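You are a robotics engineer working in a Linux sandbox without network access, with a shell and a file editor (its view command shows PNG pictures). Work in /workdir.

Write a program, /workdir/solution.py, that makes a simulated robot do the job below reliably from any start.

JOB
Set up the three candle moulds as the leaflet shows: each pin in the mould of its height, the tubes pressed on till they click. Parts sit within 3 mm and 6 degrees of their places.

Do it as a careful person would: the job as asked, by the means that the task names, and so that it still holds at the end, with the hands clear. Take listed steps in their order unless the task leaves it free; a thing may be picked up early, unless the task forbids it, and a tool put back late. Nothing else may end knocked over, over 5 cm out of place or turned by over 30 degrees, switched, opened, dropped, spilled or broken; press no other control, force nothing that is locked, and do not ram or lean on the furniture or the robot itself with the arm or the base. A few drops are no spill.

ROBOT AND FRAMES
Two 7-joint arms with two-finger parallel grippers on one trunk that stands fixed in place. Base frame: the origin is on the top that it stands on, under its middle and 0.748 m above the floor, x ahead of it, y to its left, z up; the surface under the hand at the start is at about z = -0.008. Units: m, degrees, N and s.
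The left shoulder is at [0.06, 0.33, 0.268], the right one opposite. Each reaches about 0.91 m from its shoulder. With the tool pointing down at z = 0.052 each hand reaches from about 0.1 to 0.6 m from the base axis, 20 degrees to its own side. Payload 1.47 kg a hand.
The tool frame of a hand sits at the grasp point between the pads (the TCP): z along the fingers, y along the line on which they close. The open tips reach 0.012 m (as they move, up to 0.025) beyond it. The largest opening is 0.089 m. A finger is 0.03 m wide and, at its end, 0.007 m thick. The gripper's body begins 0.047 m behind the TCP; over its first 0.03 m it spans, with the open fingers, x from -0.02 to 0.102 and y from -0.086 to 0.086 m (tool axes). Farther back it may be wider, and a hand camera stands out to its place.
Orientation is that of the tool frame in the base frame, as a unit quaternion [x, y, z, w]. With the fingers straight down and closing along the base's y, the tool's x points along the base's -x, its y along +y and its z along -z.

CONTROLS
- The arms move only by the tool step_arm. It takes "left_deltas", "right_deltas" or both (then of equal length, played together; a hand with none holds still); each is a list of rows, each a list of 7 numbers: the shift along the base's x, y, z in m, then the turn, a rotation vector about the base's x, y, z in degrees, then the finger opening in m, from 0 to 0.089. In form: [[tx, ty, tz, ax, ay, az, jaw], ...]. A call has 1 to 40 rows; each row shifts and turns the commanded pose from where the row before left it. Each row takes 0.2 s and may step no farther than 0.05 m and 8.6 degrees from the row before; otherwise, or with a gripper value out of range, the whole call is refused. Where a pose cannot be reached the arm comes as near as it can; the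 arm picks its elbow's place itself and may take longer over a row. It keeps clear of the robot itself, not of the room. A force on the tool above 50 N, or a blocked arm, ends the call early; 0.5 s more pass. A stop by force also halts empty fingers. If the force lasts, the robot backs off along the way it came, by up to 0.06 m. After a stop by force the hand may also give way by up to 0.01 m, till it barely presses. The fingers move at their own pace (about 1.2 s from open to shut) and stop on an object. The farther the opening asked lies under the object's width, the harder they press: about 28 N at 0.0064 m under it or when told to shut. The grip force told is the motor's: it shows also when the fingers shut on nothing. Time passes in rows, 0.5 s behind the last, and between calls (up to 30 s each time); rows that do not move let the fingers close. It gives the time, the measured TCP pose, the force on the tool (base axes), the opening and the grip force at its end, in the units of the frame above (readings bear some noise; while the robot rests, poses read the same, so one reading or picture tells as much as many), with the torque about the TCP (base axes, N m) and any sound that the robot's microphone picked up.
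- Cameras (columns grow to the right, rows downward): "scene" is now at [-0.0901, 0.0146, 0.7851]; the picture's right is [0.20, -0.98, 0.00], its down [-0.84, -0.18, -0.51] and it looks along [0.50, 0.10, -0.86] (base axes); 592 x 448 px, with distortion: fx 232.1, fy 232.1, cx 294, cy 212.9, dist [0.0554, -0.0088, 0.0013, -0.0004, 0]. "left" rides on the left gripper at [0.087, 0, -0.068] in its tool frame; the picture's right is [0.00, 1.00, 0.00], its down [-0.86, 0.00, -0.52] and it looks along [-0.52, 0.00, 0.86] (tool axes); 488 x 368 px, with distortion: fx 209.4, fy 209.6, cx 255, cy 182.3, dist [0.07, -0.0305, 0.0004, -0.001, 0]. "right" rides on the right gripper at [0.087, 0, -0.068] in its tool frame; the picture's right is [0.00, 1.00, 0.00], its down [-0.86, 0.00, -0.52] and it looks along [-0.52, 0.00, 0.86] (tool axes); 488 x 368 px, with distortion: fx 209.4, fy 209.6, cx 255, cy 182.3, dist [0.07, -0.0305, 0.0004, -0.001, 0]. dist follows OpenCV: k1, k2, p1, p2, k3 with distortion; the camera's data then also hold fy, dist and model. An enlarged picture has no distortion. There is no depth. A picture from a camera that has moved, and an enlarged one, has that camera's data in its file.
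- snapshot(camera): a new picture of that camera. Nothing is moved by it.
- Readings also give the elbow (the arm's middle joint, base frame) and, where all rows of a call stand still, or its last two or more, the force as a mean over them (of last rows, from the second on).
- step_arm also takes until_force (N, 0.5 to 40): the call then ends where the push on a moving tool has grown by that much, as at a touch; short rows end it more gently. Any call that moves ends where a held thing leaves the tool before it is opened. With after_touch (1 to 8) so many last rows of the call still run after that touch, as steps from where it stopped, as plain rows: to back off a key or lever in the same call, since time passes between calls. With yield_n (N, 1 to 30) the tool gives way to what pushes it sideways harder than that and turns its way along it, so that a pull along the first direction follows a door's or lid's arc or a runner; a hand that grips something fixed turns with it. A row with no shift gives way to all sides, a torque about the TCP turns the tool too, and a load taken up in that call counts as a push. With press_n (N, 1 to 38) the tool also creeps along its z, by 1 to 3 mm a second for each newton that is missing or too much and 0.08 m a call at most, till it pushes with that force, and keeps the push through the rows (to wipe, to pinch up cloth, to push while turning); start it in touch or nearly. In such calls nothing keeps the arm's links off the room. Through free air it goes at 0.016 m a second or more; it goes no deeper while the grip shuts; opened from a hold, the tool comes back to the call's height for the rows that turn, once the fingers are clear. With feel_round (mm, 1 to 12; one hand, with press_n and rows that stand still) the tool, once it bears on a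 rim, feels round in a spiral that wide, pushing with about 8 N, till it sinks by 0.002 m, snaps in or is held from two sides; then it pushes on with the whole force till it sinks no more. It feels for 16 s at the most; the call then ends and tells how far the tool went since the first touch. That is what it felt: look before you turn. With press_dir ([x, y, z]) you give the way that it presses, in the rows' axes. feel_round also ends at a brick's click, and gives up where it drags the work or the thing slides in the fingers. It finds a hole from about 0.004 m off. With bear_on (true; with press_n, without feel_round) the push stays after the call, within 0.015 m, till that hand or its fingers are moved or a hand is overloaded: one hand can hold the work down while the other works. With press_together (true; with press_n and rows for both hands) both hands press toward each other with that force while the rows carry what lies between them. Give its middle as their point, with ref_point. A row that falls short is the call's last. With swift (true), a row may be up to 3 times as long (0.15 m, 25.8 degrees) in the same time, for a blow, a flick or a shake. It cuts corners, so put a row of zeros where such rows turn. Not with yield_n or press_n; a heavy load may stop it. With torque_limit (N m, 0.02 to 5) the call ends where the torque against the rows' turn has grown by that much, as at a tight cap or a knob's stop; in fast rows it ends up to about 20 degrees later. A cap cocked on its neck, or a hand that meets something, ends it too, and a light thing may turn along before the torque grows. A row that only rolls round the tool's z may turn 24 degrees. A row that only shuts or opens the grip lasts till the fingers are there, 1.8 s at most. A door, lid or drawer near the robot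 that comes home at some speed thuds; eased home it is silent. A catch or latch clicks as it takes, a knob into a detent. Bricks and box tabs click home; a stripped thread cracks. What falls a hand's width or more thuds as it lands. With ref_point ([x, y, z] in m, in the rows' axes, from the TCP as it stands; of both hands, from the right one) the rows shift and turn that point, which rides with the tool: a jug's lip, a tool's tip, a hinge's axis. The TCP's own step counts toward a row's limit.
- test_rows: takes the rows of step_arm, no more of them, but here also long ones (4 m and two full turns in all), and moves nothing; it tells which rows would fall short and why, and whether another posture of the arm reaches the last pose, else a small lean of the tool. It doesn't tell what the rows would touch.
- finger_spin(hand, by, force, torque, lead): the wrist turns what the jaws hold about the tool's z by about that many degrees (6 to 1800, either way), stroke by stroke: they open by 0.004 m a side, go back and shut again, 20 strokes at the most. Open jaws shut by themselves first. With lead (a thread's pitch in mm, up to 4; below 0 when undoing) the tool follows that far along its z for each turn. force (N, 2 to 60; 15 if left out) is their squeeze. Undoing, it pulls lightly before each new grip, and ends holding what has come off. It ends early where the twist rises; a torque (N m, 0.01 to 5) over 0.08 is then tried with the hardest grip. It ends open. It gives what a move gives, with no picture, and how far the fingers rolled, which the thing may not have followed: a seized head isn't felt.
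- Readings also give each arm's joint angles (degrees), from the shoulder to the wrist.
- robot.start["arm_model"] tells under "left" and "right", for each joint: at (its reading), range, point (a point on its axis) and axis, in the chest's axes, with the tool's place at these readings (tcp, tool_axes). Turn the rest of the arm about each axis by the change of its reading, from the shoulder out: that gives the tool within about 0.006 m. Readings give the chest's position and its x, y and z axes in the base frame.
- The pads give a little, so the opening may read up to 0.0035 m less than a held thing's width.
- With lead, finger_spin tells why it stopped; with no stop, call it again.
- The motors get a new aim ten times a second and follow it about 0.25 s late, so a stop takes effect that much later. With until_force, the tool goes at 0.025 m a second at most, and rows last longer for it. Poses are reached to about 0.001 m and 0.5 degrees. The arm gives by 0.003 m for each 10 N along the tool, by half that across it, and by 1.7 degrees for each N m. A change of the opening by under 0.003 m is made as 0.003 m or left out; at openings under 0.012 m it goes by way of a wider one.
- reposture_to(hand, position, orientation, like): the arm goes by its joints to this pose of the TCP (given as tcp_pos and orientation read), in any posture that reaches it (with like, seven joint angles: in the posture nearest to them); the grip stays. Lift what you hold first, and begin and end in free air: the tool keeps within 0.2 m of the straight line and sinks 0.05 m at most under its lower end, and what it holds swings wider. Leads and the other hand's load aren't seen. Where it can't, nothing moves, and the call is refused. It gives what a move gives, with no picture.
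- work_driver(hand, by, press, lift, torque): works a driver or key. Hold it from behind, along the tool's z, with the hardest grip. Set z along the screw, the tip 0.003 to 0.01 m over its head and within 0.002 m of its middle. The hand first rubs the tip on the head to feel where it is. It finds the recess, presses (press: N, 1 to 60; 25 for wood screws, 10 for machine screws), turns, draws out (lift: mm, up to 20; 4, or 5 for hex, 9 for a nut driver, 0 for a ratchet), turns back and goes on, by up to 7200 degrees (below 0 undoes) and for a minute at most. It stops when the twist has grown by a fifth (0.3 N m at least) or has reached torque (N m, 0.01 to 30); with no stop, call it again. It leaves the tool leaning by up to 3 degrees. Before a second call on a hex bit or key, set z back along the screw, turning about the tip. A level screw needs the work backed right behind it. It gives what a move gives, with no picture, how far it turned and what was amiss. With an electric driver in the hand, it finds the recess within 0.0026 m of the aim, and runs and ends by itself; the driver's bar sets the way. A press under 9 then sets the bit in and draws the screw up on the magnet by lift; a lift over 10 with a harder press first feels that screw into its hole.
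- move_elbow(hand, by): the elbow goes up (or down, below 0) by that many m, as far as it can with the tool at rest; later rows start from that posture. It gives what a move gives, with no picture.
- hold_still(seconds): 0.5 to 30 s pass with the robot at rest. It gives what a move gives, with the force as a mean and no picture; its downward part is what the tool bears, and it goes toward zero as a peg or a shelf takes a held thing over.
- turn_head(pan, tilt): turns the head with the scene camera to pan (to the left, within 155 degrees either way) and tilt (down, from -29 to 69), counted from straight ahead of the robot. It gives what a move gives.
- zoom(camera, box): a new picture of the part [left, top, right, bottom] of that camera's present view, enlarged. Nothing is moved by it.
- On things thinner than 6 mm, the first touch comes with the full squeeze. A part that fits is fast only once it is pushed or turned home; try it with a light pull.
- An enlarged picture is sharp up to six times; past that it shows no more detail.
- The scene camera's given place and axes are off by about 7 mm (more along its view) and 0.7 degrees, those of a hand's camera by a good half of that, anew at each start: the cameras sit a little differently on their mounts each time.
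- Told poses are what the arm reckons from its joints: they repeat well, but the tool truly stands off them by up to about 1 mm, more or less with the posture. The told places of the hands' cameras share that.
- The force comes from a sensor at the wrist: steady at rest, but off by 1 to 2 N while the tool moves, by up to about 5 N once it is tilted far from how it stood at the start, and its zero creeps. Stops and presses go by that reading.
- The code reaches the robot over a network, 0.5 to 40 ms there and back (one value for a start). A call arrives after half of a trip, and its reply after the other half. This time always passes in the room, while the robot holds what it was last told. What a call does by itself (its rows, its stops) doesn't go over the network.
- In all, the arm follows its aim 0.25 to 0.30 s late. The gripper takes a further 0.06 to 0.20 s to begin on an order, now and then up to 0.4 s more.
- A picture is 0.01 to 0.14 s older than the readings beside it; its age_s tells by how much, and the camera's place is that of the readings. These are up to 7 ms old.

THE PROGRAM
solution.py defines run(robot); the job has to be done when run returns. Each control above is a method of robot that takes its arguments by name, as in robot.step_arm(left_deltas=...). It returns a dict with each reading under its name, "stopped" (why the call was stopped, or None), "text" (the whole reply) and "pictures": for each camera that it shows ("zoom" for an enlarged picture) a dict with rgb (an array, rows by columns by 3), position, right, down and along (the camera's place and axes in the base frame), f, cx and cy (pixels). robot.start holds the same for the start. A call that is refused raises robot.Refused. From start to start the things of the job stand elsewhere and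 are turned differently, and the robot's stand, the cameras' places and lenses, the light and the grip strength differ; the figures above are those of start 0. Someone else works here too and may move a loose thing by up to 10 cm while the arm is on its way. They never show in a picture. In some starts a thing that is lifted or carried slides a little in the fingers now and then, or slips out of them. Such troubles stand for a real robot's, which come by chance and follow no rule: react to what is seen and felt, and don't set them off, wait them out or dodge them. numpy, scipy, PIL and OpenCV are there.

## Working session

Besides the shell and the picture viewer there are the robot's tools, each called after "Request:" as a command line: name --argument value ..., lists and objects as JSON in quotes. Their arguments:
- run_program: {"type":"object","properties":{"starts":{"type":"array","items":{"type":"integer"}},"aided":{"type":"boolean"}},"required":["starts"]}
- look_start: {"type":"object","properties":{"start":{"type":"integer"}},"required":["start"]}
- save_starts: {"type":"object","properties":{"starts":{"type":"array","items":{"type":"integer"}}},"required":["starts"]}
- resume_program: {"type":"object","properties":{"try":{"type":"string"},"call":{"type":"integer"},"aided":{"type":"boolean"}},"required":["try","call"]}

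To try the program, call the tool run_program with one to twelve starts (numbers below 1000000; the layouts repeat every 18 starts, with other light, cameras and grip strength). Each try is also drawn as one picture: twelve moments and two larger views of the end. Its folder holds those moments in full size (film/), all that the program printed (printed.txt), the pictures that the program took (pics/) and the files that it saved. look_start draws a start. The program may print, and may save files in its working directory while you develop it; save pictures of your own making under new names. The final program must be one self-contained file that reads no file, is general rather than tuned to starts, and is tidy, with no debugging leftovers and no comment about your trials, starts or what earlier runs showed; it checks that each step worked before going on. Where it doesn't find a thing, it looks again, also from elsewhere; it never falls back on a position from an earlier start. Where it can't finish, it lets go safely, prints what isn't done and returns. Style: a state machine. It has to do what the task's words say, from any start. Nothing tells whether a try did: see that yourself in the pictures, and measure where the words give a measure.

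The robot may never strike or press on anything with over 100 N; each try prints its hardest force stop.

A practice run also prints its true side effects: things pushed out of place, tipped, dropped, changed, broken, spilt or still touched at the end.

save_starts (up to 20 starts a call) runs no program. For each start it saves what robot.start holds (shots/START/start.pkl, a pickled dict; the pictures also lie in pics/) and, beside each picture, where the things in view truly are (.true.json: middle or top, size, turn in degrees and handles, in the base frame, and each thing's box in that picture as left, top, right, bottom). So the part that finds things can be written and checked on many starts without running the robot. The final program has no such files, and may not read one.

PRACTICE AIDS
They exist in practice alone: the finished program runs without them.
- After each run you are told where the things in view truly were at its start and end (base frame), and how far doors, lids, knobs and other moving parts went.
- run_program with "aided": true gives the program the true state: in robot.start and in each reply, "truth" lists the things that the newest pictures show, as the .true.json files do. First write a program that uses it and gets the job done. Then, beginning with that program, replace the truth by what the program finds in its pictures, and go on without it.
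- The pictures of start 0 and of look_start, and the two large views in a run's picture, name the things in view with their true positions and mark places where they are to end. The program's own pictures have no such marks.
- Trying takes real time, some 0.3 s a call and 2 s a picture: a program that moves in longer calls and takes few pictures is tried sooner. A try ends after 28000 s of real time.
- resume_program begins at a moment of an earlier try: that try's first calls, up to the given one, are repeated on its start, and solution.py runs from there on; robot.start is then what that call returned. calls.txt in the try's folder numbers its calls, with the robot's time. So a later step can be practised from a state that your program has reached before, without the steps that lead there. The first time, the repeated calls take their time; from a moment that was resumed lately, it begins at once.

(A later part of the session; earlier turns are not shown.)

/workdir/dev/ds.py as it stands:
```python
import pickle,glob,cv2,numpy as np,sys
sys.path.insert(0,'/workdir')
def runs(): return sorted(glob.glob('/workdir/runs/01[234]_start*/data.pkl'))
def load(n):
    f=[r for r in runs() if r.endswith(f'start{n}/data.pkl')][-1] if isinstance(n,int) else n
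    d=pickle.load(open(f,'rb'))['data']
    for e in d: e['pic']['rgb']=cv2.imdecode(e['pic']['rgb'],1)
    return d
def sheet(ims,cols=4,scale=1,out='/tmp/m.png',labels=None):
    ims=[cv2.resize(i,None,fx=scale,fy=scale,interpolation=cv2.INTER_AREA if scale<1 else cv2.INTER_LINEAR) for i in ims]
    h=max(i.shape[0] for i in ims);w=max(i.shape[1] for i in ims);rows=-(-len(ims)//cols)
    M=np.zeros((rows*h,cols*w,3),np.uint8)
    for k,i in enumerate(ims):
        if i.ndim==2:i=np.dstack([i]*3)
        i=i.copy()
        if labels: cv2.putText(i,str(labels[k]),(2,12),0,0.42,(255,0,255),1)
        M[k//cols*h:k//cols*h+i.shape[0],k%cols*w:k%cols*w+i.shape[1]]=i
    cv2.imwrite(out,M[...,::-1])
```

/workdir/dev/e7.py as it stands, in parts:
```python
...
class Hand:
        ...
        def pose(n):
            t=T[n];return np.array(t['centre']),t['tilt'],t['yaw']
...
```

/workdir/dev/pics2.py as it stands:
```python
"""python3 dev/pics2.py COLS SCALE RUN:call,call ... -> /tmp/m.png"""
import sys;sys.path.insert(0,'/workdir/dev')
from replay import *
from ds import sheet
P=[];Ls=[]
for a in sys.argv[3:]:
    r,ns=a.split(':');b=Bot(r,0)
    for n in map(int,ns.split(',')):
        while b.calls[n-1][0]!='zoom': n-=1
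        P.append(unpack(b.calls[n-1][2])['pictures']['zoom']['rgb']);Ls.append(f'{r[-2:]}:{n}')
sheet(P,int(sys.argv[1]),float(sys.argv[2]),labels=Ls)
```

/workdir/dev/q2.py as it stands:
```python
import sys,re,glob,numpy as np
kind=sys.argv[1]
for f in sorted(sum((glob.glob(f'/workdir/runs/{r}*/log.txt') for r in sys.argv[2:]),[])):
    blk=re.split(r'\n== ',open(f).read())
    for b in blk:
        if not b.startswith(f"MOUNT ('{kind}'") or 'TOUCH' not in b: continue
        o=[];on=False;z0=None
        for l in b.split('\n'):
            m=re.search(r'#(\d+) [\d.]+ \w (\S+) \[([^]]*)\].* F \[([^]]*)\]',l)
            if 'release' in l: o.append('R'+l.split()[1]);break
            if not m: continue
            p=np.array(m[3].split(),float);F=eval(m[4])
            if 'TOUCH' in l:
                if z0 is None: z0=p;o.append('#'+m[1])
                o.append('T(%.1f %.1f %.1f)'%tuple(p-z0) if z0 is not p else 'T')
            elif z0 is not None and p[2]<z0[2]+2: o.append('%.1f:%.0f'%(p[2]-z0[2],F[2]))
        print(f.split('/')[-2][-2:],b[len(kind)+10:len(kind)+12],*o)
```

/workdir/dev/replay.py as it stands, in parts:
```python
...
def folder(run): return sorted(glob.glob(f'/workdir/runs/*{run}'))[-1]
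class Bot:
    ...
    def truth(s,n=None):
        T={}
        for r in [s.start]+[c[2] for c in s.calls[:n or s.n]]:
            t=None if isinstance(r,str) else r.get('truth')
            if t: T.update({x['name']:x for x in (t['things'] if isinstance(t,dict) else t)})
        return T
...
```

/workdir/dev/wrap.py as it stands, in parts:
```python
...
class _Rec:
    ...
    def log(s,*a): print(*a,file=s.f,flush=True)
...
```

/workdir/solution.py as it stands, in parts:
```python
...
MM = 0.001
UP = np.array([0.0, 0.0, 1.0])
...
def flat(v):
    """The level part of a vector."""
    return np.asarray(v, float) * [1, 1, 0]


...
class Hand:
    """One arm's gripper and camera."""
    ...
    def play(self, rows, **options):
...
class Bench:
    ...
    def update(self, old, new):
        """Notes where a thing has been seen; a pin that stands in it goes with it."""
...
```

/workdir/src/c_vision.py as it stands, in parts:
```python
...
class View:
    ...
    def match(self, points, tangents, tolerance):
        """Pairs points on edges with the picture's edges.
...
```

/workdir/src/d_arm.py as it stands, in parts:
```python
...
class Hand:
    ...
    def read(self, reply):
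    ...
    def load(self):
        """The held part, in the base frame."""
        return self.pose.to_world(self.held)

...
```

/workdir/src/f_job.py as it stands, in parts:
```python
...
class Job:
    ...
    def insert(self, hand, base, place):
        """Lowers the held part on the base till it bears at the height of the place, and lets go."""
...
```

```bash
cd /workdir && cat dev/replay.py | head -60; python3 - <<'E'
import pickle
d=pickle.load(open('runs/024_start76/rec.pkl','rb'))
for n in (104,109,110,111):
    m,k,r=d['calls'][n-1]
    print(n,m,k);print(r['text'][:1500]);print()
E
```

```text
"""replay(run, upto, src=None): re-run the run's own program (or the current src) on its recorded replies; stops before call upto+1. Returns (globals, job, robot)."""
import pickle, glob, cv2, numpy as np, sys
np.set_printoptions(precision=1, suppress=True, linewidth=200)
class Stop(BaseException): pass
class Refused(Exception): pass
def unpack(r):
    r=dict(r);r['pictures']={c:dict(p,rgb=cv2.imdecode(p['rgb'],-1)) for c,p in r.get('pictures',{}).items()};return r
def folder(run): return sorted(glob.glob(f'/workdir/runs/*{run}'))[-1]
class Bot:
    Refused=Refused
    def __init__(s,run,upto):
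        d=pickle.load(open(folder(run)+'/rec.pkl','rb'));s.start=unpack(d['start']);s.calls=d['calls'];s.n=0;s.upto=upto
    def truth(s,n=None):
        T={}
        for r in [s.start]+[c[2] for c in s.calls[:n or s.n]]:
            t=None if isinstance(r,str) else r.get('truth')
            if t: T.update({x['name']:x for x in (t['things'] if isinstance(t,dict) else t)})
        return T
    def __getattr__(s,m):
        def call(**k):
            if s.n>=s.upto: raise Stop
            mm,kk,r=s.calls[s.n]
            if mm!=m: print('DIVERGED at',s.n+1,m,mm);raise Stop
            s.n+=1
            if isinstance(r,str): raise Refused(r)
            return unpack(r)
        return call
def source(run=None):
    return open(folder(run)+'/solution.py').read().split('# =======================')[0] if run else ''.join(open(f).read() for f in sorted(glob.glob('/workdir/src/*.py')))
def replay(run,upto,current=False,prepare=None):
    G={'__name__':'sol'};exec(source(None if current else run),G)
    if prepare: prepare(G)
    bot=Bot(run,upto);job=G['Job'](bot)
    try: job.run()
    except Stop:
        tb=sys.exc_info()[2];bot.frames={}
        while tb: bot.frames[tb.tb_frame.f_code.co_name]=tb.tb_frame.f_locals;tb=tb.tb_next
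    return G,job,bot
104 step_arm {'left_deltas': [[4.513675878275023e-06, 6.8028409589627944e-06, -0.001911173355381878, -0.008195841464859997, 0.010703111210943216, 3.2534225167834678e-06, 0.013000000000000001], [4.513675878275023e-06, 6.8028409589627944e-06, -0.001911173355381878, -0.008195841464859997, 0.010703111210943216, 3.2534225167834678e-06, 0.013000000000000001], [4.513675878275023e-06, 6.8028409589627944e-06, -0.001911173355381878, -0.008195841464859997, 0.010703111210943216, 3.2534225167834678e-06, 0.013000000000000001], [4.513675878275023e-06, 6.8028409589627944e-06, -0.001911173355381878, -0.008195841464859997, 0.010703111210943216, 3.2534225167834678e-06, 0.013000000000000001], [4.513675878275023e-06, 6.8028409589627944e-06, -0.001911173355381878, -0.008195841464859997, 0.010703111210943216, 3.2534225167834678e-06, 0.013000000000000001], [4.513675878275023e-06, 6.8028409589627944e-06, -0.001911173355381878, -0.008195841464859997, 0.010703111210943216, 3.2534225167834678e-06, 0.013000000000000001], [4.513675878275023e-06, 6.8028409589627944e-06, -0.001911173355381878, -0.008195841464859997, 0.010703111210943216, 3.2534225167834678e-06, 0.013000000000000001], [4.513675878275023e-06, 6.8028409589627944e-06, -0.001911173355381878, -0.008195841464859997, 0.010703111210943216, 3.2534225167834678e-06, 0.013000000000000001], [4.513675878275023e-06, 6.8028409589627944e-06, -0.001911173355381878, -0.008195841464859997, 0.010703111210943216, 3.2534225167834678e-06, 0.013000000000000001], [4.513675878275023e-06, 6.8028409589627944e-06, -0.001911173355381878, -0.008195841464859997, 0.010703111210943216, 3.2534225167834678e-06, 0.013000000000000001], [4.513675878275023e-06, 6.8028409589627944e-06, -0.001911173355381878, -0.008195841464859997, 0.010703111210943216, 3.2534225167834678e-06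, 0.013000000000000001], [4.513675878275023e-06, 6.8028409589627944e-06, -0.001911173355381878, -0.008195841464859997, 0.010703111210943216, 3.2534225167834678e-06, 0.013000000000000001], [4.513675878275023e-06, 6.8028409589627944e-06, -0.001911173355381878, -0.008195841464859997, 0.010703111210943216, 3.2534225167834678e-06, 0.013000000000000001], [4.513675878275023e-06, 6.8028409589627944e-06, -0.001911173355381878, -0.008195841464859997, 0.010703111210943216, 3.2534225167834678e-06, 0.013000000000000001], [4.513675878275023e-06, 6.8028409589627944e-06, -0.001911173355381878, -0.008195841464859997, 0.010703111210943216, 3.2534225167834678e-06, 0.013000000000000001], [4.513675878275023e-06, 6.8028409589627944e-06, -0.001911173355381878, -0.008195841464859997, 0.010703111210943216, 3.2534225167834678e-06, 0.013000000000000001], [4.513675878275023e-06, 6.8028409589627944e-06, -0.001911173355381878, -0.008195841464859997, 0.010703111210943216, 3.2534225167834678e-06, 0.013000000000000001]], 'until_force': 4.0}
time_s: 196.7
left_tcp_pos: [0.3131, 0.1954, 0.05]
left_orientation: [0.794, 0.608, 0.002, 0.0]
left_wrist_force: [0.1, -0.1, 0.1]
left_moment: [-0.01, -0.02, -0.01]
left_grip_width: 0.0132
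left_gripper_force: 0.1
left_joint angles: [25.6, -13.2, 2.8, 165.8, 0.9, 27.3, 102.4]
left_elbow: [0.045, 0.334, 0.5652]
right_tcp_pos: [0.2701, -0.5397, 0.3002]
right_orientation: [0.708, -0.706, 0.001, 0.002]
right_wrist_force: [0.1, 0.5, -0.2]
right_moment: [-0.07, 0.01, 0.0]
right_grip_width: 0.0888
right_gripper_force: 0.0
right_joint angles: [-44.4, -36.2, -0.2, 137.1, -0.4, 79.0, 45.3]
right_elbow: [-0.033, -0.2392, 0.5352]
left joints allow a turn about the tool's z of: [320.0, -80.0]
chest position: [0.0002, 0.0001, 0.2681]
chest axes: [[1.0, 0.0, 0.0], [0.0, 1.0, 0.0], [0.0, 0.0, 1.0]]
head pan, tilt: [14.0, 62.1]
stopped in row 15 (left hand): the force on the tool changed by as much as was asked; the commanded pose now lies on the row's line, as far along as the tool got

109 step_arm {'left_deltas': [[-0.00132, 0.0006900000000000001, -0.003, 0.0, 0.0, 0.0, 0.013000000000000001], [0.0, 0.0, 0.0, 0.0, 0.0, 0.0, 0.013000000000000001]]}
time_s: 202.0
left_tcp_pos: [0.3137, 0.1953, 0.0469]
left_orientation: [0.793, 0.609, 0.006, 0.0]
left_wrist_force: [-4.0, 1.8, 27.1]
left_moment: [0.33, 0.02, 0.06]
left_grip_width: 0.0137
left_gripper_force: 3.5
left_joint angles: [25.3, -12.4, 3.3, 165.9, 0.2, 26.2, 103.3]
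left_elbow: [0.0479, 0.3319, 0.5649]
right_tcp_pos: [0.27, -0.5398, 0.3002]
right_orientation: [0.708, -0.706, 0.001, 0.002]
right_wrist_force: [0.0, 0.5, -0.2]
right_moment: [-0.06, -0.01, 0.0]
right_grip_width: 0.0888
right_gripper_force: 0.1
right_joint angles: [-44.4, -36.2, -0.2, 137.1, -0.4, 79.0, 45.3]
right_elbow: [-0.033, -0.2392, 0.5352]
left joints allow a turn about the tool's z of: [320.0, -80.0]
chest position: [0.0001, 0.0001, 0.2681]
chest axes: [[1.0, 0.0, 0.0003], [0.0, 1.0, 0.0002], [-0.0003, -0.0002, 1.0]]
head pan, tilt: [14.0, 62.1]

110 step_arm {'left_deltas': [[-0.00126, 0.0005700000000000001, -0.0015, 0.0, 0.0, 0.0, 0.013000000000000001], [0.0, 0.0, 0.0, 0.0, 0.0, 0.0, 0.013000000000000001]]}
time_s: 202.9
left_tcp_pos: [0.3128, 0.1959, 0.0455]
left_orientation: [0.793, 0.609, 0.006, 0.0]
left_wrist_force: [-0.6, 1.0, 2.0]
left_moment: [0.06, -0.11, -0.02]
left_grip_width: 0.0127
left_gripper_force: 0.0
left_joint angles: [25.3, -12.3, 3.3, 166.2, 0.4, 25.8, 103.1]
left_elbow: [0.0479, 0.3319, 0.5649]
right_tcp_pos: [0.2701, -0.5397, 0.3002]
right_orientation: [0.708, -0.706, 0.001, 0.002]
right_wrist_force: [0.0, 0.4, -0.1]
right_moment: [-0.06, 0.0, 0.0]
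right_grip_width: 0.0888
right_gripper_force: 0.0
right_joint angles: [-44.4, -36.2, -0.2, 137.1, -0.4, 79.0, 45.3]
right_elbow: [-0.0341, -0.2389, 0.5351]
left joints allow a turn about the tool's z of: [320.0, -80.0]
chest position: [0.0002, 0.0001, 0.2681]
chest axes: [[1.0, 0.0, 0.0001], [0.0, 1.0, 0.0001], [-0.0001, -0.0001, 1.0]]
head pan, tilt: [14.0, 62.1]
stops so far: 1, the hardest at 144 N
stopped in row 2 (left hand): the force on the tool passed its limit at 144 N (the readings are from after the stop); the commanded pose is now the measured one

111 step_arm {'left_deltas': [[-0.00024, 0.00033, -0.003, 0.0, 0.0, 0.0, 0.013000000000000001], [0.0, 0.0, 0.0, 0.0, 0.0, 0.0, 0.013000000000000001]]}
time_s: 203.9
left_tcp_pos: [0.3147, 0.1954, 0.0457]
left_orientation: [0.793, 0.609, 0.007, 0.004]
left_wrist_force: [-0.6, 0.6, 9.3]
left_moment: [-0.01, 0.03, -0.04]
left_grip_width: 0.0124
left_gripper_force: 0.1
left_joint angles: [25.2, -12.2, 3.3, 166.2, 0.4, 25.3, 103.1]
left_elbow: [0.0491, 0.3321, 0.5649]
right_tcp_pos: [0.2701, -0.5397, 0.3002]
right_orientation: [0.708, -0.706, 0.001, 0.002]
right_wrist_force: [-0.2, 0.4, 0.1]
right_moment: [-0.06, -0.04, -0.01]
right_grip_width: 0.0888
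right_gripper_force: 0.0
right_joint angles: [-44.4, -36.2, -0.2, 137.1, -0.4, 79.0, 45.3]
right_elbow: [-0.0332, -0.2392, 0.5349]
left joints allow a turn about the tool's z of: [320.0, -80.0]
chest position: [0.0002, 0.0001, 0.2681]
chest axes: [[1.0, 0.0, 0.0001], [0.0, 1.0, 0.0001], [-0.0001, -0.0001, 1.0]]
head pan, tilt: [14.0, 62.1]
stops so far: 1, the hardest at 144 N
```

```bash
cd /workdir && grep -n "passed its limit" runs/*/log.txt | cut -c1-220; grep -c "== PRESS ('plug'" runs/*/log.txt | grep -v ":0"
```

```text
runs/015_start54/log.txt:486:  #324 476.4 l step [341.  154.9  48.2] yaw -135  F [0.4, -0.6, 1.7] w 24.5/0 row 3 (left hand): the force on the tool passed its limit at 50  
runs/016_start58/log.txt:52:  #41 89.3 l step? [346.4 220.6  26.1] yaw 127  F [-0.3, -0.2, -0.3] w 0.0/20 row 14 (left hand): the force on the tool passed its limit at 50 N (the re 
runs/024_start76/log.txt:172:  #110 202.9 l step [312.8 195.9  45.5] yaw 75  F [-0.6, 1.0, 2.0]  w 12.7/0 row 2 (left hand): the force on the tool passed its limit at 144 N (the re 
runs/024_start78/log.txt:16:  #14 31.6 l step? [239.3  54.2  27. ] yaw 84  F [-0.7, -0.5, 0.4]  w 2.8/1 row 24 (left hand): the force on the tool passed its limit at 50 N (the re 
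runs/022_start62/log.txt:3
runs/022_start73/log.txt:3
runs/022_start74/log.txt:3
runs/022_start75/log.txt:3
runs/024_start76/log.txt:2
```

```bash
cd /workdir && cat > dev/q3.py <<'E'
import re,sys,glob
kind=sys.argv[1]
for run in sys.argv[2:]:
  for f in sorted(glob.glob(f'/workdir/runs/*{run}*/log.txt')):
    on=False;rel=''
    for l in open(f):
        if 'release' in l: rel=l.split()[1]
        if l.startswith('=='):
            if on: print(' ',*row)
            on=l.startswith(f"== PRESS ('{kind}'");row=[f.split('/')[-2],l.split(')')[0][-1],'rel',rel]
        elif on and l.strip().startswith('#') and 'step' in l:
            v=re.findall(r'\[([^\]]*)\]',l);z=float(v[0].split()[2]);F=[float(x) for x in v[1].split(',')]
            if F[2]>3 or 'TOUCH' in l or 'limit' in l or 'snap' in l: row.append(f"{z}:{F[2]:.0f}"+('T' if 'TOUCH' in l else '')+('!' if 'limit' in l else '')+('S' if 'snap' in l else ''))
E
python3 dev/q3.py plug 02; echo; python3 dev/q3.py tube 01 02
```

```text
  022_start62 0 rel 2.2 49.3:0T 48.8:4 48.2:11 46.2:13 46.0:18 45.0:22 44.5:28 46.1:5
  022_start62 1 rel 2.7 50.5:1T 49.9:6 49.2:14 48.5:17 45.4:18 45.0:25 44.4:27 44.0:33 45.8:6
  022_start62 2 rel 2.0 50.4:0T 49.4:9 47.0:12 46.3:18 44.9:28 46.1:5
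  022_start73 1 rel 0.9 56.4:0T 56.1:7 54.6:9 53.7:12 52.9:19 52.5:23 52.0:29 54.4:5
  022_start73 0 rel 2.4 57.0:0T 56.9:4 55.9:10 54.4:13 53.5:15 52.6:17 52.1:24 51.7:32 54.2:6
  022_start73 2 rel 2.7 59.1:0T 58.2:6 57.7:10 55.8:10 54.3:14 53.2:16 52.5:24 52.2:30 54.5:4
  022_start74 0 rel 2.3 49.7:0T 48.8:5 46.4:8 45.9:12 45.1:22 44.6:22 44.1:28 43.7:33 46.1:7
  022_start74 1 rel 2.3 50.0:2T 49.6:6 48.1:9 47.1:15 46.0:16 45.5:24 45.0:23 44.3:30 46.2:6
  022_start74 2 rel 2.1 50.5:1T 49.7:6 49.5:10 47.3:12 46.5:14 46.2:20 45.8:24 45.2:27 44.9:30 46.4:5
  022_start75 1 rel 2.6 56.4:-0T 55.9:4 54.8:10 52.8:13 52.2:20 51.7:27 51.6:26 51.1:30
  022_start75 0 rel 2.0 56.7:-0T 55.9:7 52.8:8 52.5:16 51.5:22 50.8:31 52.9:6
  022_start75 2 rel 2.6 56.7:0T 56.2:6 54.7:7 53.5:12 52.6:17 52.1:22 51.3:26 51.1:29 52.6:3
  024_start76 1 rel 2.6 50.0:0T 49.3:6 48.6:12 47.9:16 47.3:23 46.9:27 45.5:2! 45.7:9 45.2:16 44.7:21 44.3:27 44.1:30
  024_start76 2 rel 2.1 50.3:0T 49.7:7 48.9:10 45.8:10 45.6:17 45.3:24 44.9:28 46.3:3

  016_start55 1 rel 1.7 108.0:0T 107.8:6 107.2:11 105.9:15S
  016_start55 0 rel 1.9 94.1:1T 93.9:6 93.4:11 92.0:15 91.8:20 91.6:26 87.8:23S
  016_start55 2 rel 4.6 124.7:0T 124.7:6 124.5:12 124.5:17 121.4:16S
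  016_start56 1 rel -0.1 97.5:1T 97.3:5 97.2:10 97.0:14 97.0:17 95.1:22S
  016_start57 1 rel 2.6 107.0:0T 106.7:5 106.5:10 105.3:12 103.3:15S
  016_start57 2 rel 0.1 119.3:1T 119.2:6 119.0:11 118.6:16 119.1:6 119.0:11 118.8:16 118.0:21 117.9:25S
  016_start58 0 rel 1.9 82.3:0T 82.1:6 81.7:10 81.1:17 80.6:20 79.2:29S
  016_start58 1 rel 4.0 99.0:1T 98.9:5 98.7:9 97.2:12 96.9:14 96.7:19 95.9:22S
  016_start58 2 rel 1.4 109.3:0T 109.1:6 108.9:12 108.5:16 107.5:23S
  022_start62 0 rel 1.2 83.4:1T 83.3:7 83.1:13 83.1:19 81.9:24S
  022_start62 1 rel 1.1 98.0:0T 97.9:6 97.5:10 97.4:15 95.4:16S
  022_start62 2 rel 0.7 112.3:1T 112.1:6 111.1:13 112.0:6 111.6:14 110.7:20 110.1:25 110.8:28S
  022_start73 1 rel 1.7 106.2:0T 106.0:5 105.8:11 105.6:14 102.7:17S
  022_start73 2 rel 1.2 120.9:0T 120.8:6 120.6:11 120.4:15 117.2:17 117.9:24S 119.9:4
  022_start73 0 rel 1.7 92.4:1T 92.2:6 92.1:12 91.9:18 91.5:22 88.7:24S
  022_start74 0 rel 0.7 82.8:1T 82.7:7 82.4:14 82.4:19 80.9:26S
  022_start74 1 rel 0.7 97.6:1T 97.5:5 97.5:10 97.3:15 97.0:18 95.5:22S
  022_start74 2 rel 0.6 111.3:1T 111.2:6 111.1:11 111.4:16 111.4:21 110.9:26 110.8:28 109.8:32S
```

```bash
cd /workdir && ls runs; ls runs/01[7-9]* runs/02[01]* runs/023*; for r in runs/01[7-9]* runs/02[01]*; do echo $r; head -c 1500 $r/printed.txt; done
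```

```text
002_start0
003_start0
005_start0
006_start0
007_start0
008_start0
009_start0
010_start36
011_start37
011_start38
011_start39
012_start37
013_start38
013_start39
013_start40
013_start41
013_start42
013_start43
013_start44
013_start45
013_start46
013_start47
013_start50
013_start53
014_start0
015_start54
016_start55
016_start56
016_start57
016_start58
017_start57
018_start57
019_start57
020_start57
021_start56
022_start62
022_start73
022_start74
022_start75
023_start73
024_start75
024_start76
024_start77
024_start78
runs/017_start57:
calls.txt
film
film.png
pics
printed.txt
solution.py

runs/018_start57:
calls.txt
film
film.png
pics
printed.txt
solution.py

runs/019_start57:
calls.txt
film
film.png
pics
printed.txt
solution.py

runs/020_start57:
calls.txt
film
film.png
pics
printed.txt
solution.py

runs/021_start56:
calls.txt
film
film.png
pics
printed.txt
solution.py

runs/023_start73:
calls.txt
film
film.png
pics
printed.txt
solution.py
runs/017_start57
['stopped', 'text', 'time_s', 'chest position', 'chest axes', 'head pan, tilt', 'pictures', 'arm_model'] []
up [364. 371. 150.] [  -6.  -26.   -1.  156.   -1.   50. -142.]  0.026 
A: all by rows
 rows [488. 162. 261.] [  8. -24.  15. 150.  91.  16. -12.] [ 54. -26. -25. 152.  77.  -1.  -6.] 0.026 
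the left arm fell short
 rows [310. 153. 157.] [-16. -73.  57. 167.  68.  63. 175.] [115. -26. -49. 147. 155. -53. 129.] 0.026 
 rows [337. 224. 193.] [ -4. -47.  21. 162.  26.  54.  23.] [-11. -50.  28. 162.  34.  57.  16.] 0.026 
 rows [364. 371. 150.] [  18.  -29.  -25.  155.  -15.   53. -131.] [  -6.  -26.   -1.  156.   -1.   50. -142.] 0.026 
 swing True [365. 371. 150.] [  -7.  -26.   -0.  156.   -0.   50. -143.] [  -6.  -26.   -1.  156.   -1.   50. -142.] 0.026 
B -25
 swing False [365. 371. 150.] [  -7.  -26.   -0.  156.   -0.   50. -143.] [ 54. -26. -25. 152.  85. -25.  -6.] 0.026 
 rows [441. 272. 205.] [-14. -38.  35. 166.  68.  12.  53.] [ 54. -26. -25. 152. 115. -25.  -6.] 0.026 
 swing False [441. 272. 205.] [-14. -38.  35. 166.  68.  12.  53.] [115. -26. -49. 147. 155. -53. 129.] 0.026 
 swing False [441. 272. 205.] [-14. -38.  35. 166.  68.  12.  53.] [ 54. -26. -25. 152.  95. -25.  -6.] 0.026 
 rows [528. 244. 321.] [-12. -26.  31. 143. 115.   2. -44.] [ 54. -26. -25. 152.  65. -25.  -6.] 0.026 
 swing False [528. 244. 321.] [-12. -26.  31. 143. 115.   2. -44.] [  -6.  -26.   -1.  156.   -1.   50. -142.] 0.026 
B 0
 swing True [481. 160. 251.] [ 53. -26. -24. 151.  runs/018_start57
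swing True [260.  43. 220.] tilt 0 [ 52. -23.   3. 141.   1.  62.  89.] 0.026 
 rows [ 365. -100.  419.] tilt 62 [ 51. -23.   4. 141.   5.   0.  86.] 0.026 
 rows [403. -31. 354.] tilt 62 [ 76. -26. -20. 148.  50. -10. 119.] 0.026 
 rows [278.  16. 207.] tilt 47 [ 81. -29. -14. 155. 126. -11. 167.] 0.026 
 rows [314. 234. 238.] tilt 40 [ 61. -27.   3. 153. 132. -56. 159.] 0.026 
swing True [194. 167. 120.] tilt 0 [113. -20. -52. 149. 158. -46. 124.] 0.026 
swing True [175. 166. 220.] tilt 0 [118. -35. -41. 142. 156. -68. -53.] 0.026 
 rows [ 165. -110.  305.] tilt 68 [115. -35. -38. 143. 150.   1. -45.] 0.026 
 rows [ 222. -129.  345.] tilt 68 [131. -42. -48. 138. 106. -10. -67.] 0.026 
 rows [ 153. -170.  539.] tilt 85 [ 152.  -49.  -41.  123.   89.  -24. -176.] 0.026 
 rows [-103.   32.  712.] tilt 119 [ 162.  -56.  -42.  123.   82.   58. -175.] 0.026 
swing True [364. 371. 150.] tilt 0 [  -7.  -26.   -1.  156.   -0.   51. -142.] 0.026 
runs/019_start57
swing True [329. 105. 220.] tilt 0 [ 38. -22.   2. 140.   1.  62.  89.] 0.026 
M False [329. 105. 220.] tilt 0 [ 38. -22.   2. 140.   1.  62.  89.] 0.026 
rows [228. 189. 219.] tilt 0 [ 29. -55.   9. 160.   8.  75.  82.] 0.026 
swing False [228. 189. 219.] tilt 0 [ 29. -55.   9. 160.   8.  75.  82.] 0.026 
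swing False [228. 189. 219.] tilt 0 [ 29. -55.   9. 160.   8.  75.  82.] 0.026 
rows [300. -98. 330.] tilt 75 [140. -60. -62. 156.  39. -40.  46.] 0.026 
swing True [328. 105. 220.] tilt 0 [ 38. -23.   2. 141.   1.  62.  89.] 0.026 
swing True [364. 371. 149.] tilt 0 [  -7.  -26.   -1.  156.   -0.   50. -142.] 0.026 
runs/020_start57
O
20 ['0O', '33O', '66O', '99O', '132O', '165O']
0 ['165(7)', '132O', '99O', '66O', '33O', '0O']
-20 ['0O', '33O', '66O', '99O', '132O', '165(6)']
-45 ['165O', '132O', '99O', '66O', '33O', '0O']
[0, 62, 80] O; [0, 0, 80] O; [165, 0, -85] (6); [165, -62, -85] O; [165, 0, -85] O; [0, 0, 80] O; [0, 62, 80] O; runs/021_start56
[277.8 131.2  50.7] [278.  130.6  50.8] [ 0.3 -0.2 -0.2]
[278.5 130.7  50.7] [ 0.1 -1.8  1.7] 0; [278.4 130.8  49.8] [0.7 0.8 6.3] 0; [278.3 130.7  49.8] [0.1 1.7 8. ] 0; [278.4 130.5  48.7] [-3.2  1.9 12.6] 0; [278.3 130.7  48.4] [-5.   1.1 16.1] 0; [277.8 130.6  47.7] [-6.2  3.3 19.1] 0; [278.1 130.6  45.2] [-1.8  3.1 14.6] 0; [278.2 130.6  45.1] [-4.6  3.1 17.7] 0; [278.2 130.5  44.8] [-6.2  4.1 22.7] 0; [278.3 130.6  44.4] [-7.3  3.1 25. ] 0; [278.3 130.5  44.1] [-8.3  4.  28. ] 0; [278.1 130.4  43.9] [-9.9  4.8 33.1] 0; [{'name': 'small mould plug', 'centre': [0.277, 0.131, 0.011], 'size': [0.039, 0.039, 0.02], 'yaw': -98.0, 'tilt': 0, 'foot_top_z': [0.001, 0.022]}]
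```

```bash
cd /workdir && cat > /tmp/a.py <<'E'
import sys;sys.path.insert(0,'dev')
from replay import *
import re
for run in ['015_start54','016_start55','016_start56','016_start57','016_start58']:
    b=Bot(run,0);L=open(folder(run)+'/log.txt').read().split('\n')
    on=None
    for l in L:
        if l.startswith('=='): on=re.match(r"== VERIFY \('plug', (\d)",l)
        m=re.match(r'\s+#(\d+) zoom',l)
        if on and m:
            T=b.truth(int(m.group(1)));i=int(on.group(1));x=T[['small','medium','large'][i]+' mould plug'];p=T['mould plate'];s=p['size'][0]/.28
            a=np.radians(p['yaw']);seat=np.array(p['centre'][:2])+(i-1)*.092*s*np.array([np.cos(a),np.sin(a)])
            print(run,i,m.group(1),x['foot_top_z'],'tilt',x['tilt'],'centre z above plate top %.1f'%((x['centre'][2]-p['foot_top_z'][0])*1000-10*s-10.7*s),(np.array(x['centre'][:2])-seat)*1000);on=None
E
python3 /tmp/a.py; python3 dev/q2.py plug 015 016 022 024 2>&1 | cut -c1-200 | head -40
```

```text
015_start54 0 80 [0.003, 0.024] tilt 1 centre z above plate top 0.8 [-0.6 -1. ]
015_start54 1 105 [0.005, 0.026] tilt 0 centre z above plate top 2.8 [ 0. -1.]
015_start54 2 133 [0.003, 0.024] tilt 0 centre z above plate top 0.8 [-0.4 -0. ]
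016_start55 1 77 [0.011, 0.035] tilt 3 centre z above plate top 3.2 [ 0. -1.]
016_start55 0 104 [0.01, 0.032] tilt 1 centre z above plate top 1.2 [ 0.8 -0.1]
016_start55 2 129 [0.007, 0.036] tilt 6 centre z above plate top 2.2 [2.2 1.1]
016_start55 2 154 [0.008, 0.035] tilt 5 centre z above plate top 1.2 [1.2 0.1]
016_start56 0 79 [0.005, 0.026] tilt 1 centre z above plate top 3.9 [ 1.4 -0.7]
016_start56 1 105 [0.001, 0.026] tilt 5 centre z above plate top 1.9 [1. 0.]
016_start56 2 127 [0.005, 0.025] tilt 0 centre z above plate top 3.9 [-0.4 -0.3]
016_start56 0 704 [0.005, 0.026] tilt 1 centre z above plate top 3.9 [ 1.4 -0.7]
016_start56 2 714 [0.005, 0.025] tilt 0 centre z above plate top 3.9 [-0.4 -0.3]
016_start57 2 150 [0.01, 0.033] tilt 3 centre z above plate top 2.6 [-1.5  1.4]
016_start57 1 507 [0.007, 0.033] tilt 7 centre z above plate top 1.6 [0. 0.]
016_start57 1 532 [0.009, 0.032] tilt 3 centre z above plate top 2.6 [-1.  1.]
016_start58 0 80 [0.003, 0.023] tilt 1 centre z above plate top 1.6 [ 0.2 -0.8]
016_start58 1 103 [0.004, 0.025] tilt 1 centre z above plate top 2.6 [ 0. -1.]
016_start58 2 125 [0.005, 0.025] tilt 0 centre z above plate top 3.6 [-1.2 -0.2]
55  1 #72 T R1.1
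55  0 #95 T -1.1:5 -1.5:5 -1.9:8 -1.9:1 R-0.3
55  2 #122 T -1.5:4 -1.5:11 -1.5:1 R0.2
55  2 #147 T -1.2:4 -2.4:5 -2.4:1 R-0.1
56  0 #72 T -0.1:9 -0.1:0 R1.8
56  1 #97 T -0.1:4 -1.8:5 -1.8:-1 R-0.1
56  2 #123 T R1.4
57  2 #146 T R0.5
57  1 #499 T -0.6:4 -1.9:8 -1.2:-0 R0.4
57  1 #524 T -0.1:6 -0.6:8 -0.6:0 R1.0
58  0 #72 T -0.1:6 -1.7:5 -1.7:-1 R0.0
58  1 #98 T R1.4
58  2 #121 T R1.0
62  0 #73 T R2.2
62  1 #107 T R2.7
62  2 #145 T R2.0
73  1 #73 T R0.9
73  0 #107 T R2.4
73  2 #143 T R2.7
74  0 #74 T R2.3
74  1 #109 T R2.3
74  2 #145 T R2.1
75  1 #102 T R2.6
75  0 #140 T R2.0
75  2 #179 T R2.6
76  1 #99 T R2.6
76  2 #138 T R2.1
```

```bash
cd /workdir && python3 dev/pics2.py 2 1.6 024_start76:96,98,120,122
```

```text
(no output)
```

View /tmp/m.png

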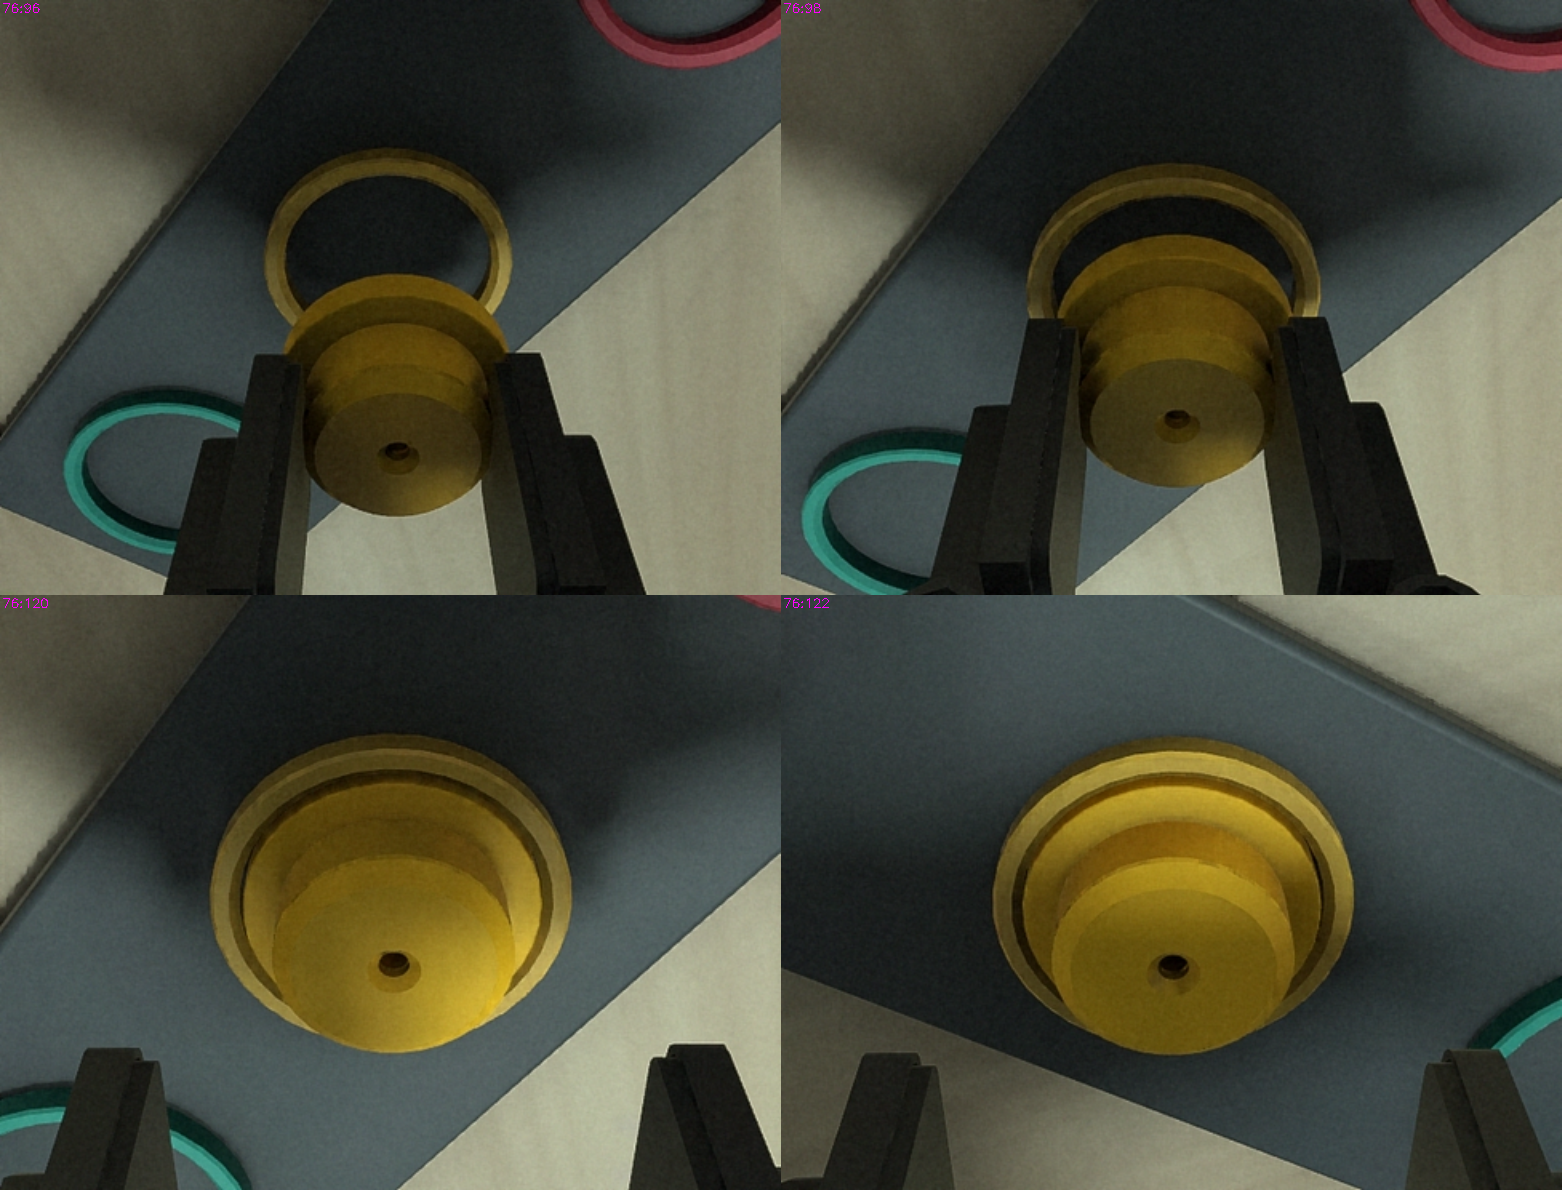

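```bash
cd /workdir && tail -32 runs/021_start56/solution.py; sed -n 98,106p runs/024_start76/calls.txt
```

```text
        for size in set(range(3)) - self.checked:
            self.checked.add(size)
            built = [(kind, size) for kind in KINDS if (kind, size) in self.bench.mounted]
            if built and built[-1] != self.key:
                self.key = built[-1]
                return State.VERIFY
        return State.WITHDRAW

    def withdraw(self):
        for hand in self.hands:
            self.park(hand)
        return State.DONE


def run(robot):
    Job(robot).run()

def run(robot):
    np.set_printoptions(precision=1,suppress=True,linewidth=200)
    robot.start['pictures']=robot.snapshot(camera='left')['pictures']
    h=Hand(robot,'left');h.jaw=0.04
    h.set_jaw(0.012)
    top=Pose(np.array([.2778,.1312,.0258]),h.pose.axes).backed(finger_reach(.012))
    h.move(top.backed(.01))
    h.feel(top.backed(-.008))
    print(top.tcp/MM,h.pose.tcp/MM,h.force)
    for i in range(12):
        h.play([[0,0,-.0015,0,0,0],np.zeros(6)])
        print(h.pose.tcp/MM,h.force,h.clicks,end='; ')
        if h.force[2]>30: break
    h.move(top.backed(.04))
    print([x for x in robot.snapshot(camera='left')['truth'] if 'small mould plug'==x['name']])
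98 184.0 s zoom
99 185.9 s step_arm
100 185.9 s zoom
101 188.0 s step_arm
102 189.1 s step_arm
103 190.5 s step_arm
104 191.8 s step_arm
105 193.2 s step_arm
106 196.7 s step_arm
```

```bash
cd /workdir && cat > dev/x_head.py <<'E'

def mk(robot,side='left',jaw=None):
    np.set_printoptions(precision=1,suppress=True,linewidth=200)
    robot.start.setdefault('pictures',{}).update(robot.snapshot(camera=side)['pictures'])
    h=Hand(robot,side);h.jaw=h.width if jaw is None else jaw;return h
def tr(robot,name,side='left'):
    t=robot.snapshot(camera=side)['truth'];t=t['things'] if isinstance(t,dict) else t
    return [(x['centre'],x['tilt'],x['yaw'],x['foot_top_z']) for x in t if name in x['name']]
def st(h): print('%.1f'%(h.pose.tcp[2]/MM),h.wrench[0],'%.2f'%h.wrench[1][2],h.stopped[20:80],end='; ')
E
cat src/*.py dev/x_head.py > solution.py; cat >> solution.py <<'E'
def run(robot):
    h=mk(robot,jaw=.0248)
    print(tr(robot,'medium mould plug'),tr(robot,'mould plate'));st(h)
    for i in range(2):
        h.play([[0,0,-.002,0,0,0],np.zeros(6)]);st(h)
    for a in [4,4,4,-4,-4,-4,-4,-4,-4,4,4,4]:
        h.play([[0,0,-.001*(h.wrench[0][2]<7),0,0,a],np.zeros(6)]);st(h)
    print(tr(robot,'medium mould plug'),tr(robot,'mould plate'))
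E
```

```text
(no output)
```

Request:
resume_program --try "024_start76" --call 101 --aided true

```text
start 76: the program ran to its end; ended at 202 s after 19 calls; force stops 0; side effects: cm plug1 is still touched; picture: runs/025_start76/film.png
truly, at the start (base frame, m): mould plate middle [0.312, 0.196, 0.0], turned -143.0 degrees; small mould plug middle [0.375, 0.442, 0.006], turned -91.0 degrees; small centring cap middle [0.271, -0.246, 0.002], turned -91.0 degrees; medium mould plug middle [0.374, 0.369, 0.006], turned -91.0 degrees; medium centring cap middle [0.273, -0.161, 0.002], turned -91.0 degrees; large mould plug middle [0.377, 0.515, 0.006], turned -91.0 degrees; large centring cap middle [0.275, -0.076, 0.002], turned -91.0 degrees; small mould tube middle [0.341, -0.222, 0.012], turned 86.0 degrees; medium mould tube middle [0.368, -0.078, 0.026], turned -91.0 degrees; large mould tube middle [0.367, -0.151, 0.017], turned 18.0 degrees; leaflet middle [0.585, 0.088, 0.125], turned -87.0 degrees; yellow t-shirt middle [0.566, -0.258, 0.026], its own corners (two of the hem, then the upper outer ends) [[0.469, -0.288, -0.005], [0.561, -0.293, -0.006], [0.633, -0.331, -0.004], [0.534, -0.162, -0.007]], the middle of its top edge [0.662, -0.22, 0.003], 23% lying open; tube tray middle [0.32, -0.162, -0.003], turned -91.0 degrees; plug tray middle [0.333, 0.443, 0.001], turned -91.0 degrees
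truly, at the end (base frame, m): mould plate middle [0.312, 0.196, 0.0], turned -143.0 degrees; small mould plug middle [0.39, 0.287, 0.014], turned -91.0 degrees; small centring cap middle [0.271, -0.246, 0.002], turned -91.0 degrees; medium mould plug middle [0.314, 0.196, 0.011], turned -91.0 degrees; medium centring cap middle [0.273, -0.161, 0.002], turned -91.0 degrees; large mould plug middle [0.377, 0.516, 0.006], turned -91.0 degrees; large centring cap middle [0.275, -0.076, 0.002], turned -91.0 degrees; small mould tube middle [0.341, -0.222, 0.012], turned 86.0 degrees; medium mould tube middle [0.368, -0.078, 0.026], turned -91.0 degrees; large mould tube middle [0.367, -0.151, 0.017], turned 18.0 degrees; plug tray middle [0.333, 0.443, 0.001], turned -91.0 degrees; leaflet middle [0.585, 0.088, 0.125], turned -87.0 degrees; tube tray middle [0.32, -0.162, -0.003], turned -91.0 degrees
truly, parts that move: iron heat dial turns from 0 (shut) to 270 (open) degrees: 0 at the start, 0 to 0 on the way, 0 at the end
[([0.313, 0.198, 0.016], 1, -91.0, [0.006, 0.026])] [([0.312, 0.196, 0.0], 0, -143.0, [-0.008, 0.007])]
41.9 [-0.1 -0.2 -0.2] -0.01 ft hand): the force on the tool changed by as much as was as; 41.4 [-1.9 -0.9  4. ] 0.03 ; 40.6 [-3.5 -1.5  8. ] 0.05 ; 40.4 [-0.5 -3.1  3.4] -0.10 ; 39.9 [-0.4 -2.7  5.5] -0.04 ; 38.3 [-0.9 -2.9  5. ] -0.04 ; 37.8 [-1.2 -2.1  5.5] 0.15 ; 37.4 [-3.2 -3.   8.7] 0.17 ; 37.1 [-3.8 -1.1  8.1] 0.20 ; 36.9 [-4.  -1.6  8.2] 0.23 ; 36.7 [-3.9 -1.3  8.5] 0.20 ; 36.5 [-6.1 -3.1  9.1] 0.25 ; 36.5 [-3.6 -1.   8.3] -0.11 ; 36.4 [-0.1 -1.8  3.6] -0.17 ; 36.3 [-0.4 -0.4  6.1] -0.16 ; [([0.314, 0.196, 0.011], 0, -91.0, [0.001, 0.021])] [([0.312, 0.196, 0.0], 0, -143.0, [-0.008, 0.007])]
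```

```bash
cd /workdir && cat src/*.py dev/x_head.py > solution.py; cat >> solution.py <<'E'
def run(robot):
    h=mk(robot,jaw=.013)
    robot.hold_still(seconds=0.53)
    for i in range(22):
        h.play([np.r_[np.clip(.3*flat(h.wrench[0]),-2,2)*MM-UP*.0012,0,0,0],np.zeros(6)]);st(h)
        if h.wrench[0][2]>36 or h.stopped: break
E
dev/L 015_start54 318 326 220; dev/L 016_start58 40 42 220; dev/L 024_start78 13 15 220; python3 - <<'E'
import pickle
for r,n in (('015_start54',324),('016_start58',41),('024_start78',14)):
    d=pickle.load(open(f'/workdir/runs/{r}/rec.pkl','rb'));m,k,x=d['calls'][n-1]
    print(x['stopped'],[ (a,len(b) if isinstance(b,list) else b,np.round(b[0],4) if False else '') for a,b in k.items()], [b[0] for b in k.values() if isinstance(b,list)])
E
```

```text
 #318 468.3 l step [340. 155.7 81.9] yaw -135 F [0.2 0.0 -0.1] w 60.0/0 
 #319 zoom l {'2.45 times; it has an f cx and cy of its own': ''}
 sight medium plug [341. 155.6 13. ] tilt 1.9 sc 0.66 err [1. -0.4 1. ] ttilt 2 moved [0.6 -0.2 1.1]
 #320 469.6 l step [339.8 155.7 82. ] yaw -135 F [0.1 -0.1 -0.2] w 50.0/0 
 #321 473.0 l step? [341.5 155.4 41. ] yaw -135 F [-0.3 0.3 0.5] w 50.0/0 row 13 (left hand): the force on the tool changed by as much as 
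 #322 473.8 l step [341.4 155.5 43. ] yaw -135 F [0.0 0.0 -0.2] w 50.0/0 
 #323 475.5 l step [340.8 155.6 43.5] yaw -135 F [-0.3 0.5 0.9] w 32.0/26 
 #324 476.4 l step [341. 154.9 48.2] yaw -135 F [0.4 -0.6 1.7] w 24.5/0 row 3 (left hand): the force on the tool passed its limit at 50 
 #325 478.5 l hold [340.1 155.7 47.2] yaw -135 F [0.3 0.1 0.2] w 27.5/0 
PRINT Setback in PICK: the medium plug slipped out of the left hand.
== LET_GO ('plug' 1) t 478.5 cpu 47
== FIND ('plug' 1) t 478.5 cpu 47
 #326 480.4 l step [339.9 155.8 47.1] yaw -135 F [0.0 0.1 -0.2] w 88.7/0 
 #40 86.1 l repo [346.3 220.9 70.8] yaw 127 [22 -14 -2 161 -1 32 148] F [0.1 0.1 -0.4] w 0.0/20 
 #41 89.3 l step? [346.4 220.6 26.1] yaw 127 F [-0.3 -0.2 -0.3] w 0.0/20 row 14 (left hand): the force on the tool passed its limit at 50 N (the re 
 #42 90.2 l step [346.5 221.7 65.3] yaw 127 F [-0.1 0.1 -0.3] w 0.0/20 
 #13 26.5 l repo [239.5 54.3 68.8] yaw 85 [55 -9 2 157 0 32 141] F [0.0 0.2 -0.1] w 0.0/20 
 #14 31.6 l step? [239.3 54.2 27. ] yaw 84 F [-0.7 -0.5 0.4] w 2.8/1 row 24 (left hand): the force on the tool passed its limit at 50 N (the re 
 #15 32.6 l step [239. 54.7 67. ] yaw 84 F [0.0 -0.1 -0.5] w 0.0/0 
stopped in row 3 (left hand): the force on the tool passed its limit at 50 N (the readings are from after the stop); the commanded pose is now the measured one [('left_deltas', 4, '')] [[-2.5348643727704512e-05, 2.193286904099423e-05, 0.00749992509266038, 0.0, 0.0, 0.0, 0.026448834189122375]]
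stopped in row 14 (left hand): the force on the tool passed its limit at 50 N (the readings are from after the stop); the commanded pose is now the measured one [('left_deltas', 17, ''), ('until_force', 4.0, '')] [[2.4928501724912473e-05, -1.784271487611576e-06, -0.0038134529702479204, 0.0030271418048153287, 0.006026305370459882, 0.002573479636767392, 0.0]]
stopped in row 24 (left hand): the force on the tool passed its limit at 50 N (the readings are from after the stop); the commanded pose is now the measured one [('left_deltas', 33, ''), ('until_force', 4.0, '')] [[-9.907857648300098e-06, 1.4438800434963717e-06, -0.0019715351824197524, -0.004904260167484065, 0.0002271028272365599, 0.00384456816793612, 0.0]]
```

Request:
resume_program --try "024_start76" --call 106

```text
start 76: the program ran to its end; ended at 216 s after 20 calls; force stops 1, the hardest at 61 N; side effects: cm plug1 is still touched; picture: runs/026_start76/film.png
truly, at the start (base frame, m): mould plate middle [0.312, 0.196, 0.0], turned -143.0 degrees; small mould plug middle [0.375, 0.442, 0.006], turned -91.0 degrees; small centring cap middle [0.271, -0.246, 0.002], turned -91.0 degrees; medium mould plug middle [0.374, 0.369, 0.006], turned -91.0 degrees; medium centring cap middle [0.273, -0.161, 0.002], turned -91.0 degrees; large mould plug middle [0.377, 0.515, 0.006], turned -91.0 degrees; large centring cap middle [0.275, -0.076, 0.002], turned -91.0 degrees; small mould tube middle [0.341, -0.222, 0.012], turned 86.0 degrees; medium mould tube middle [0.368, -0.078, 0.026], turned -91.0 degrees; large mould tube middle [0.367, -0.151, 0.017], turned 18.0 degrees; leaflet middle [0.585, 0.088, 0.125], turned -87.0 degrees; yellow t-shirt middle [0.566, -0.258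, 0.026], its own corners (two of the hem, then the upper outer ends) [[0.469, -0.288, -0.005], [0.561, -0.293, -0.006], [0.633, -0.331, -0.004], [0.534, -0.162, -0.007]], the middle of its top edge [0.662, -0.22, 0.003], 23% lying open; tube tray middle [0.32, -0.162, -0.003], turned -91.0 degrees; plug tray middle [0.333, 0.443, 0.001], turned -91.0 degrees
truly, at the end (base frame, m): mould plate middle [0.312, 0.196, 0.0], turned -143.0 degrees; small mould plug middle [0.39, 0.287, 0.014], turned -91.0 degrees; small centring cap middle [0.271, -0.246, 0.002], turned -91.0 degrees; medium mould plug middle [0.313, 0.196, 0.011], turned -91.0 degrees; medium centring cap middle [0.273, -0.161, 0.002], turned -91.0 degrees; large mould plug middle [0.377, 0.516, 0.006], turned -91.0 degrees; large centring cap middle [0.275, -0.076, 0.002], turned -91.0 degrees; small mould tube middle [0.341, -0.222, 0.012], turned 86.0 degrees; medium mould tube middle [0.368, -0.078, 0.026], turned -91.0 degrees; large mould tube middle [0.367, -0.151, 0.017], turned 18.0 degrees; plug tray middle [0.333, 0.443, 0.001], turned -91.0 degrees; leaflet middle [0.585, 0.088, 0.125], turned -87.0 degrees; tube tray middle [0.32, -0.162, -0.003], turned -91.0 degrees
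49.8 [-0.2  0.5  2.5] -0.02 ; 49.4 [0.4 2.4 4.4] -0.01 ; 48.9 [-1.3 -1.   7.6] -0.01 ; 48.5 [-1.1  0.4  9.2] 0.01 ; 48.4 [-1.5  0.9 11.5] 0.03 ; 47.9 [-1.4  0.  12.7] 0.04 ; 45.9 [-0.1  2.1 10.9] -0.02 ; 45.9 [-0.3 -0.1 11.7] 0.00 ; 45.4 [-1.8  0.7 15.7] -0.01 ; 45.3 [-0.4  2.2 15.7] -0.03 ; 45.1 [-1.5  0.2 18.8] -0.01 ; 44.8 [-2.5  0.4 21.3] -0.01 ; 44.8 [-1.6  2.5 23. ] -0.03 ; 44.4 [-2.4  0.4 24.2] -0.01 ; 44.4 [-2.3  0.  27.7] -0.01 ; 44.2 [-2.1  2.6 30.2] -0.01 ; 44.0 [-1.9  2.  32.4] -0.01 ; 44.8 [-1.1  1.1  7.4] -0.01 ft hand): the force on the tool passed its limit at 61 N (th;
```

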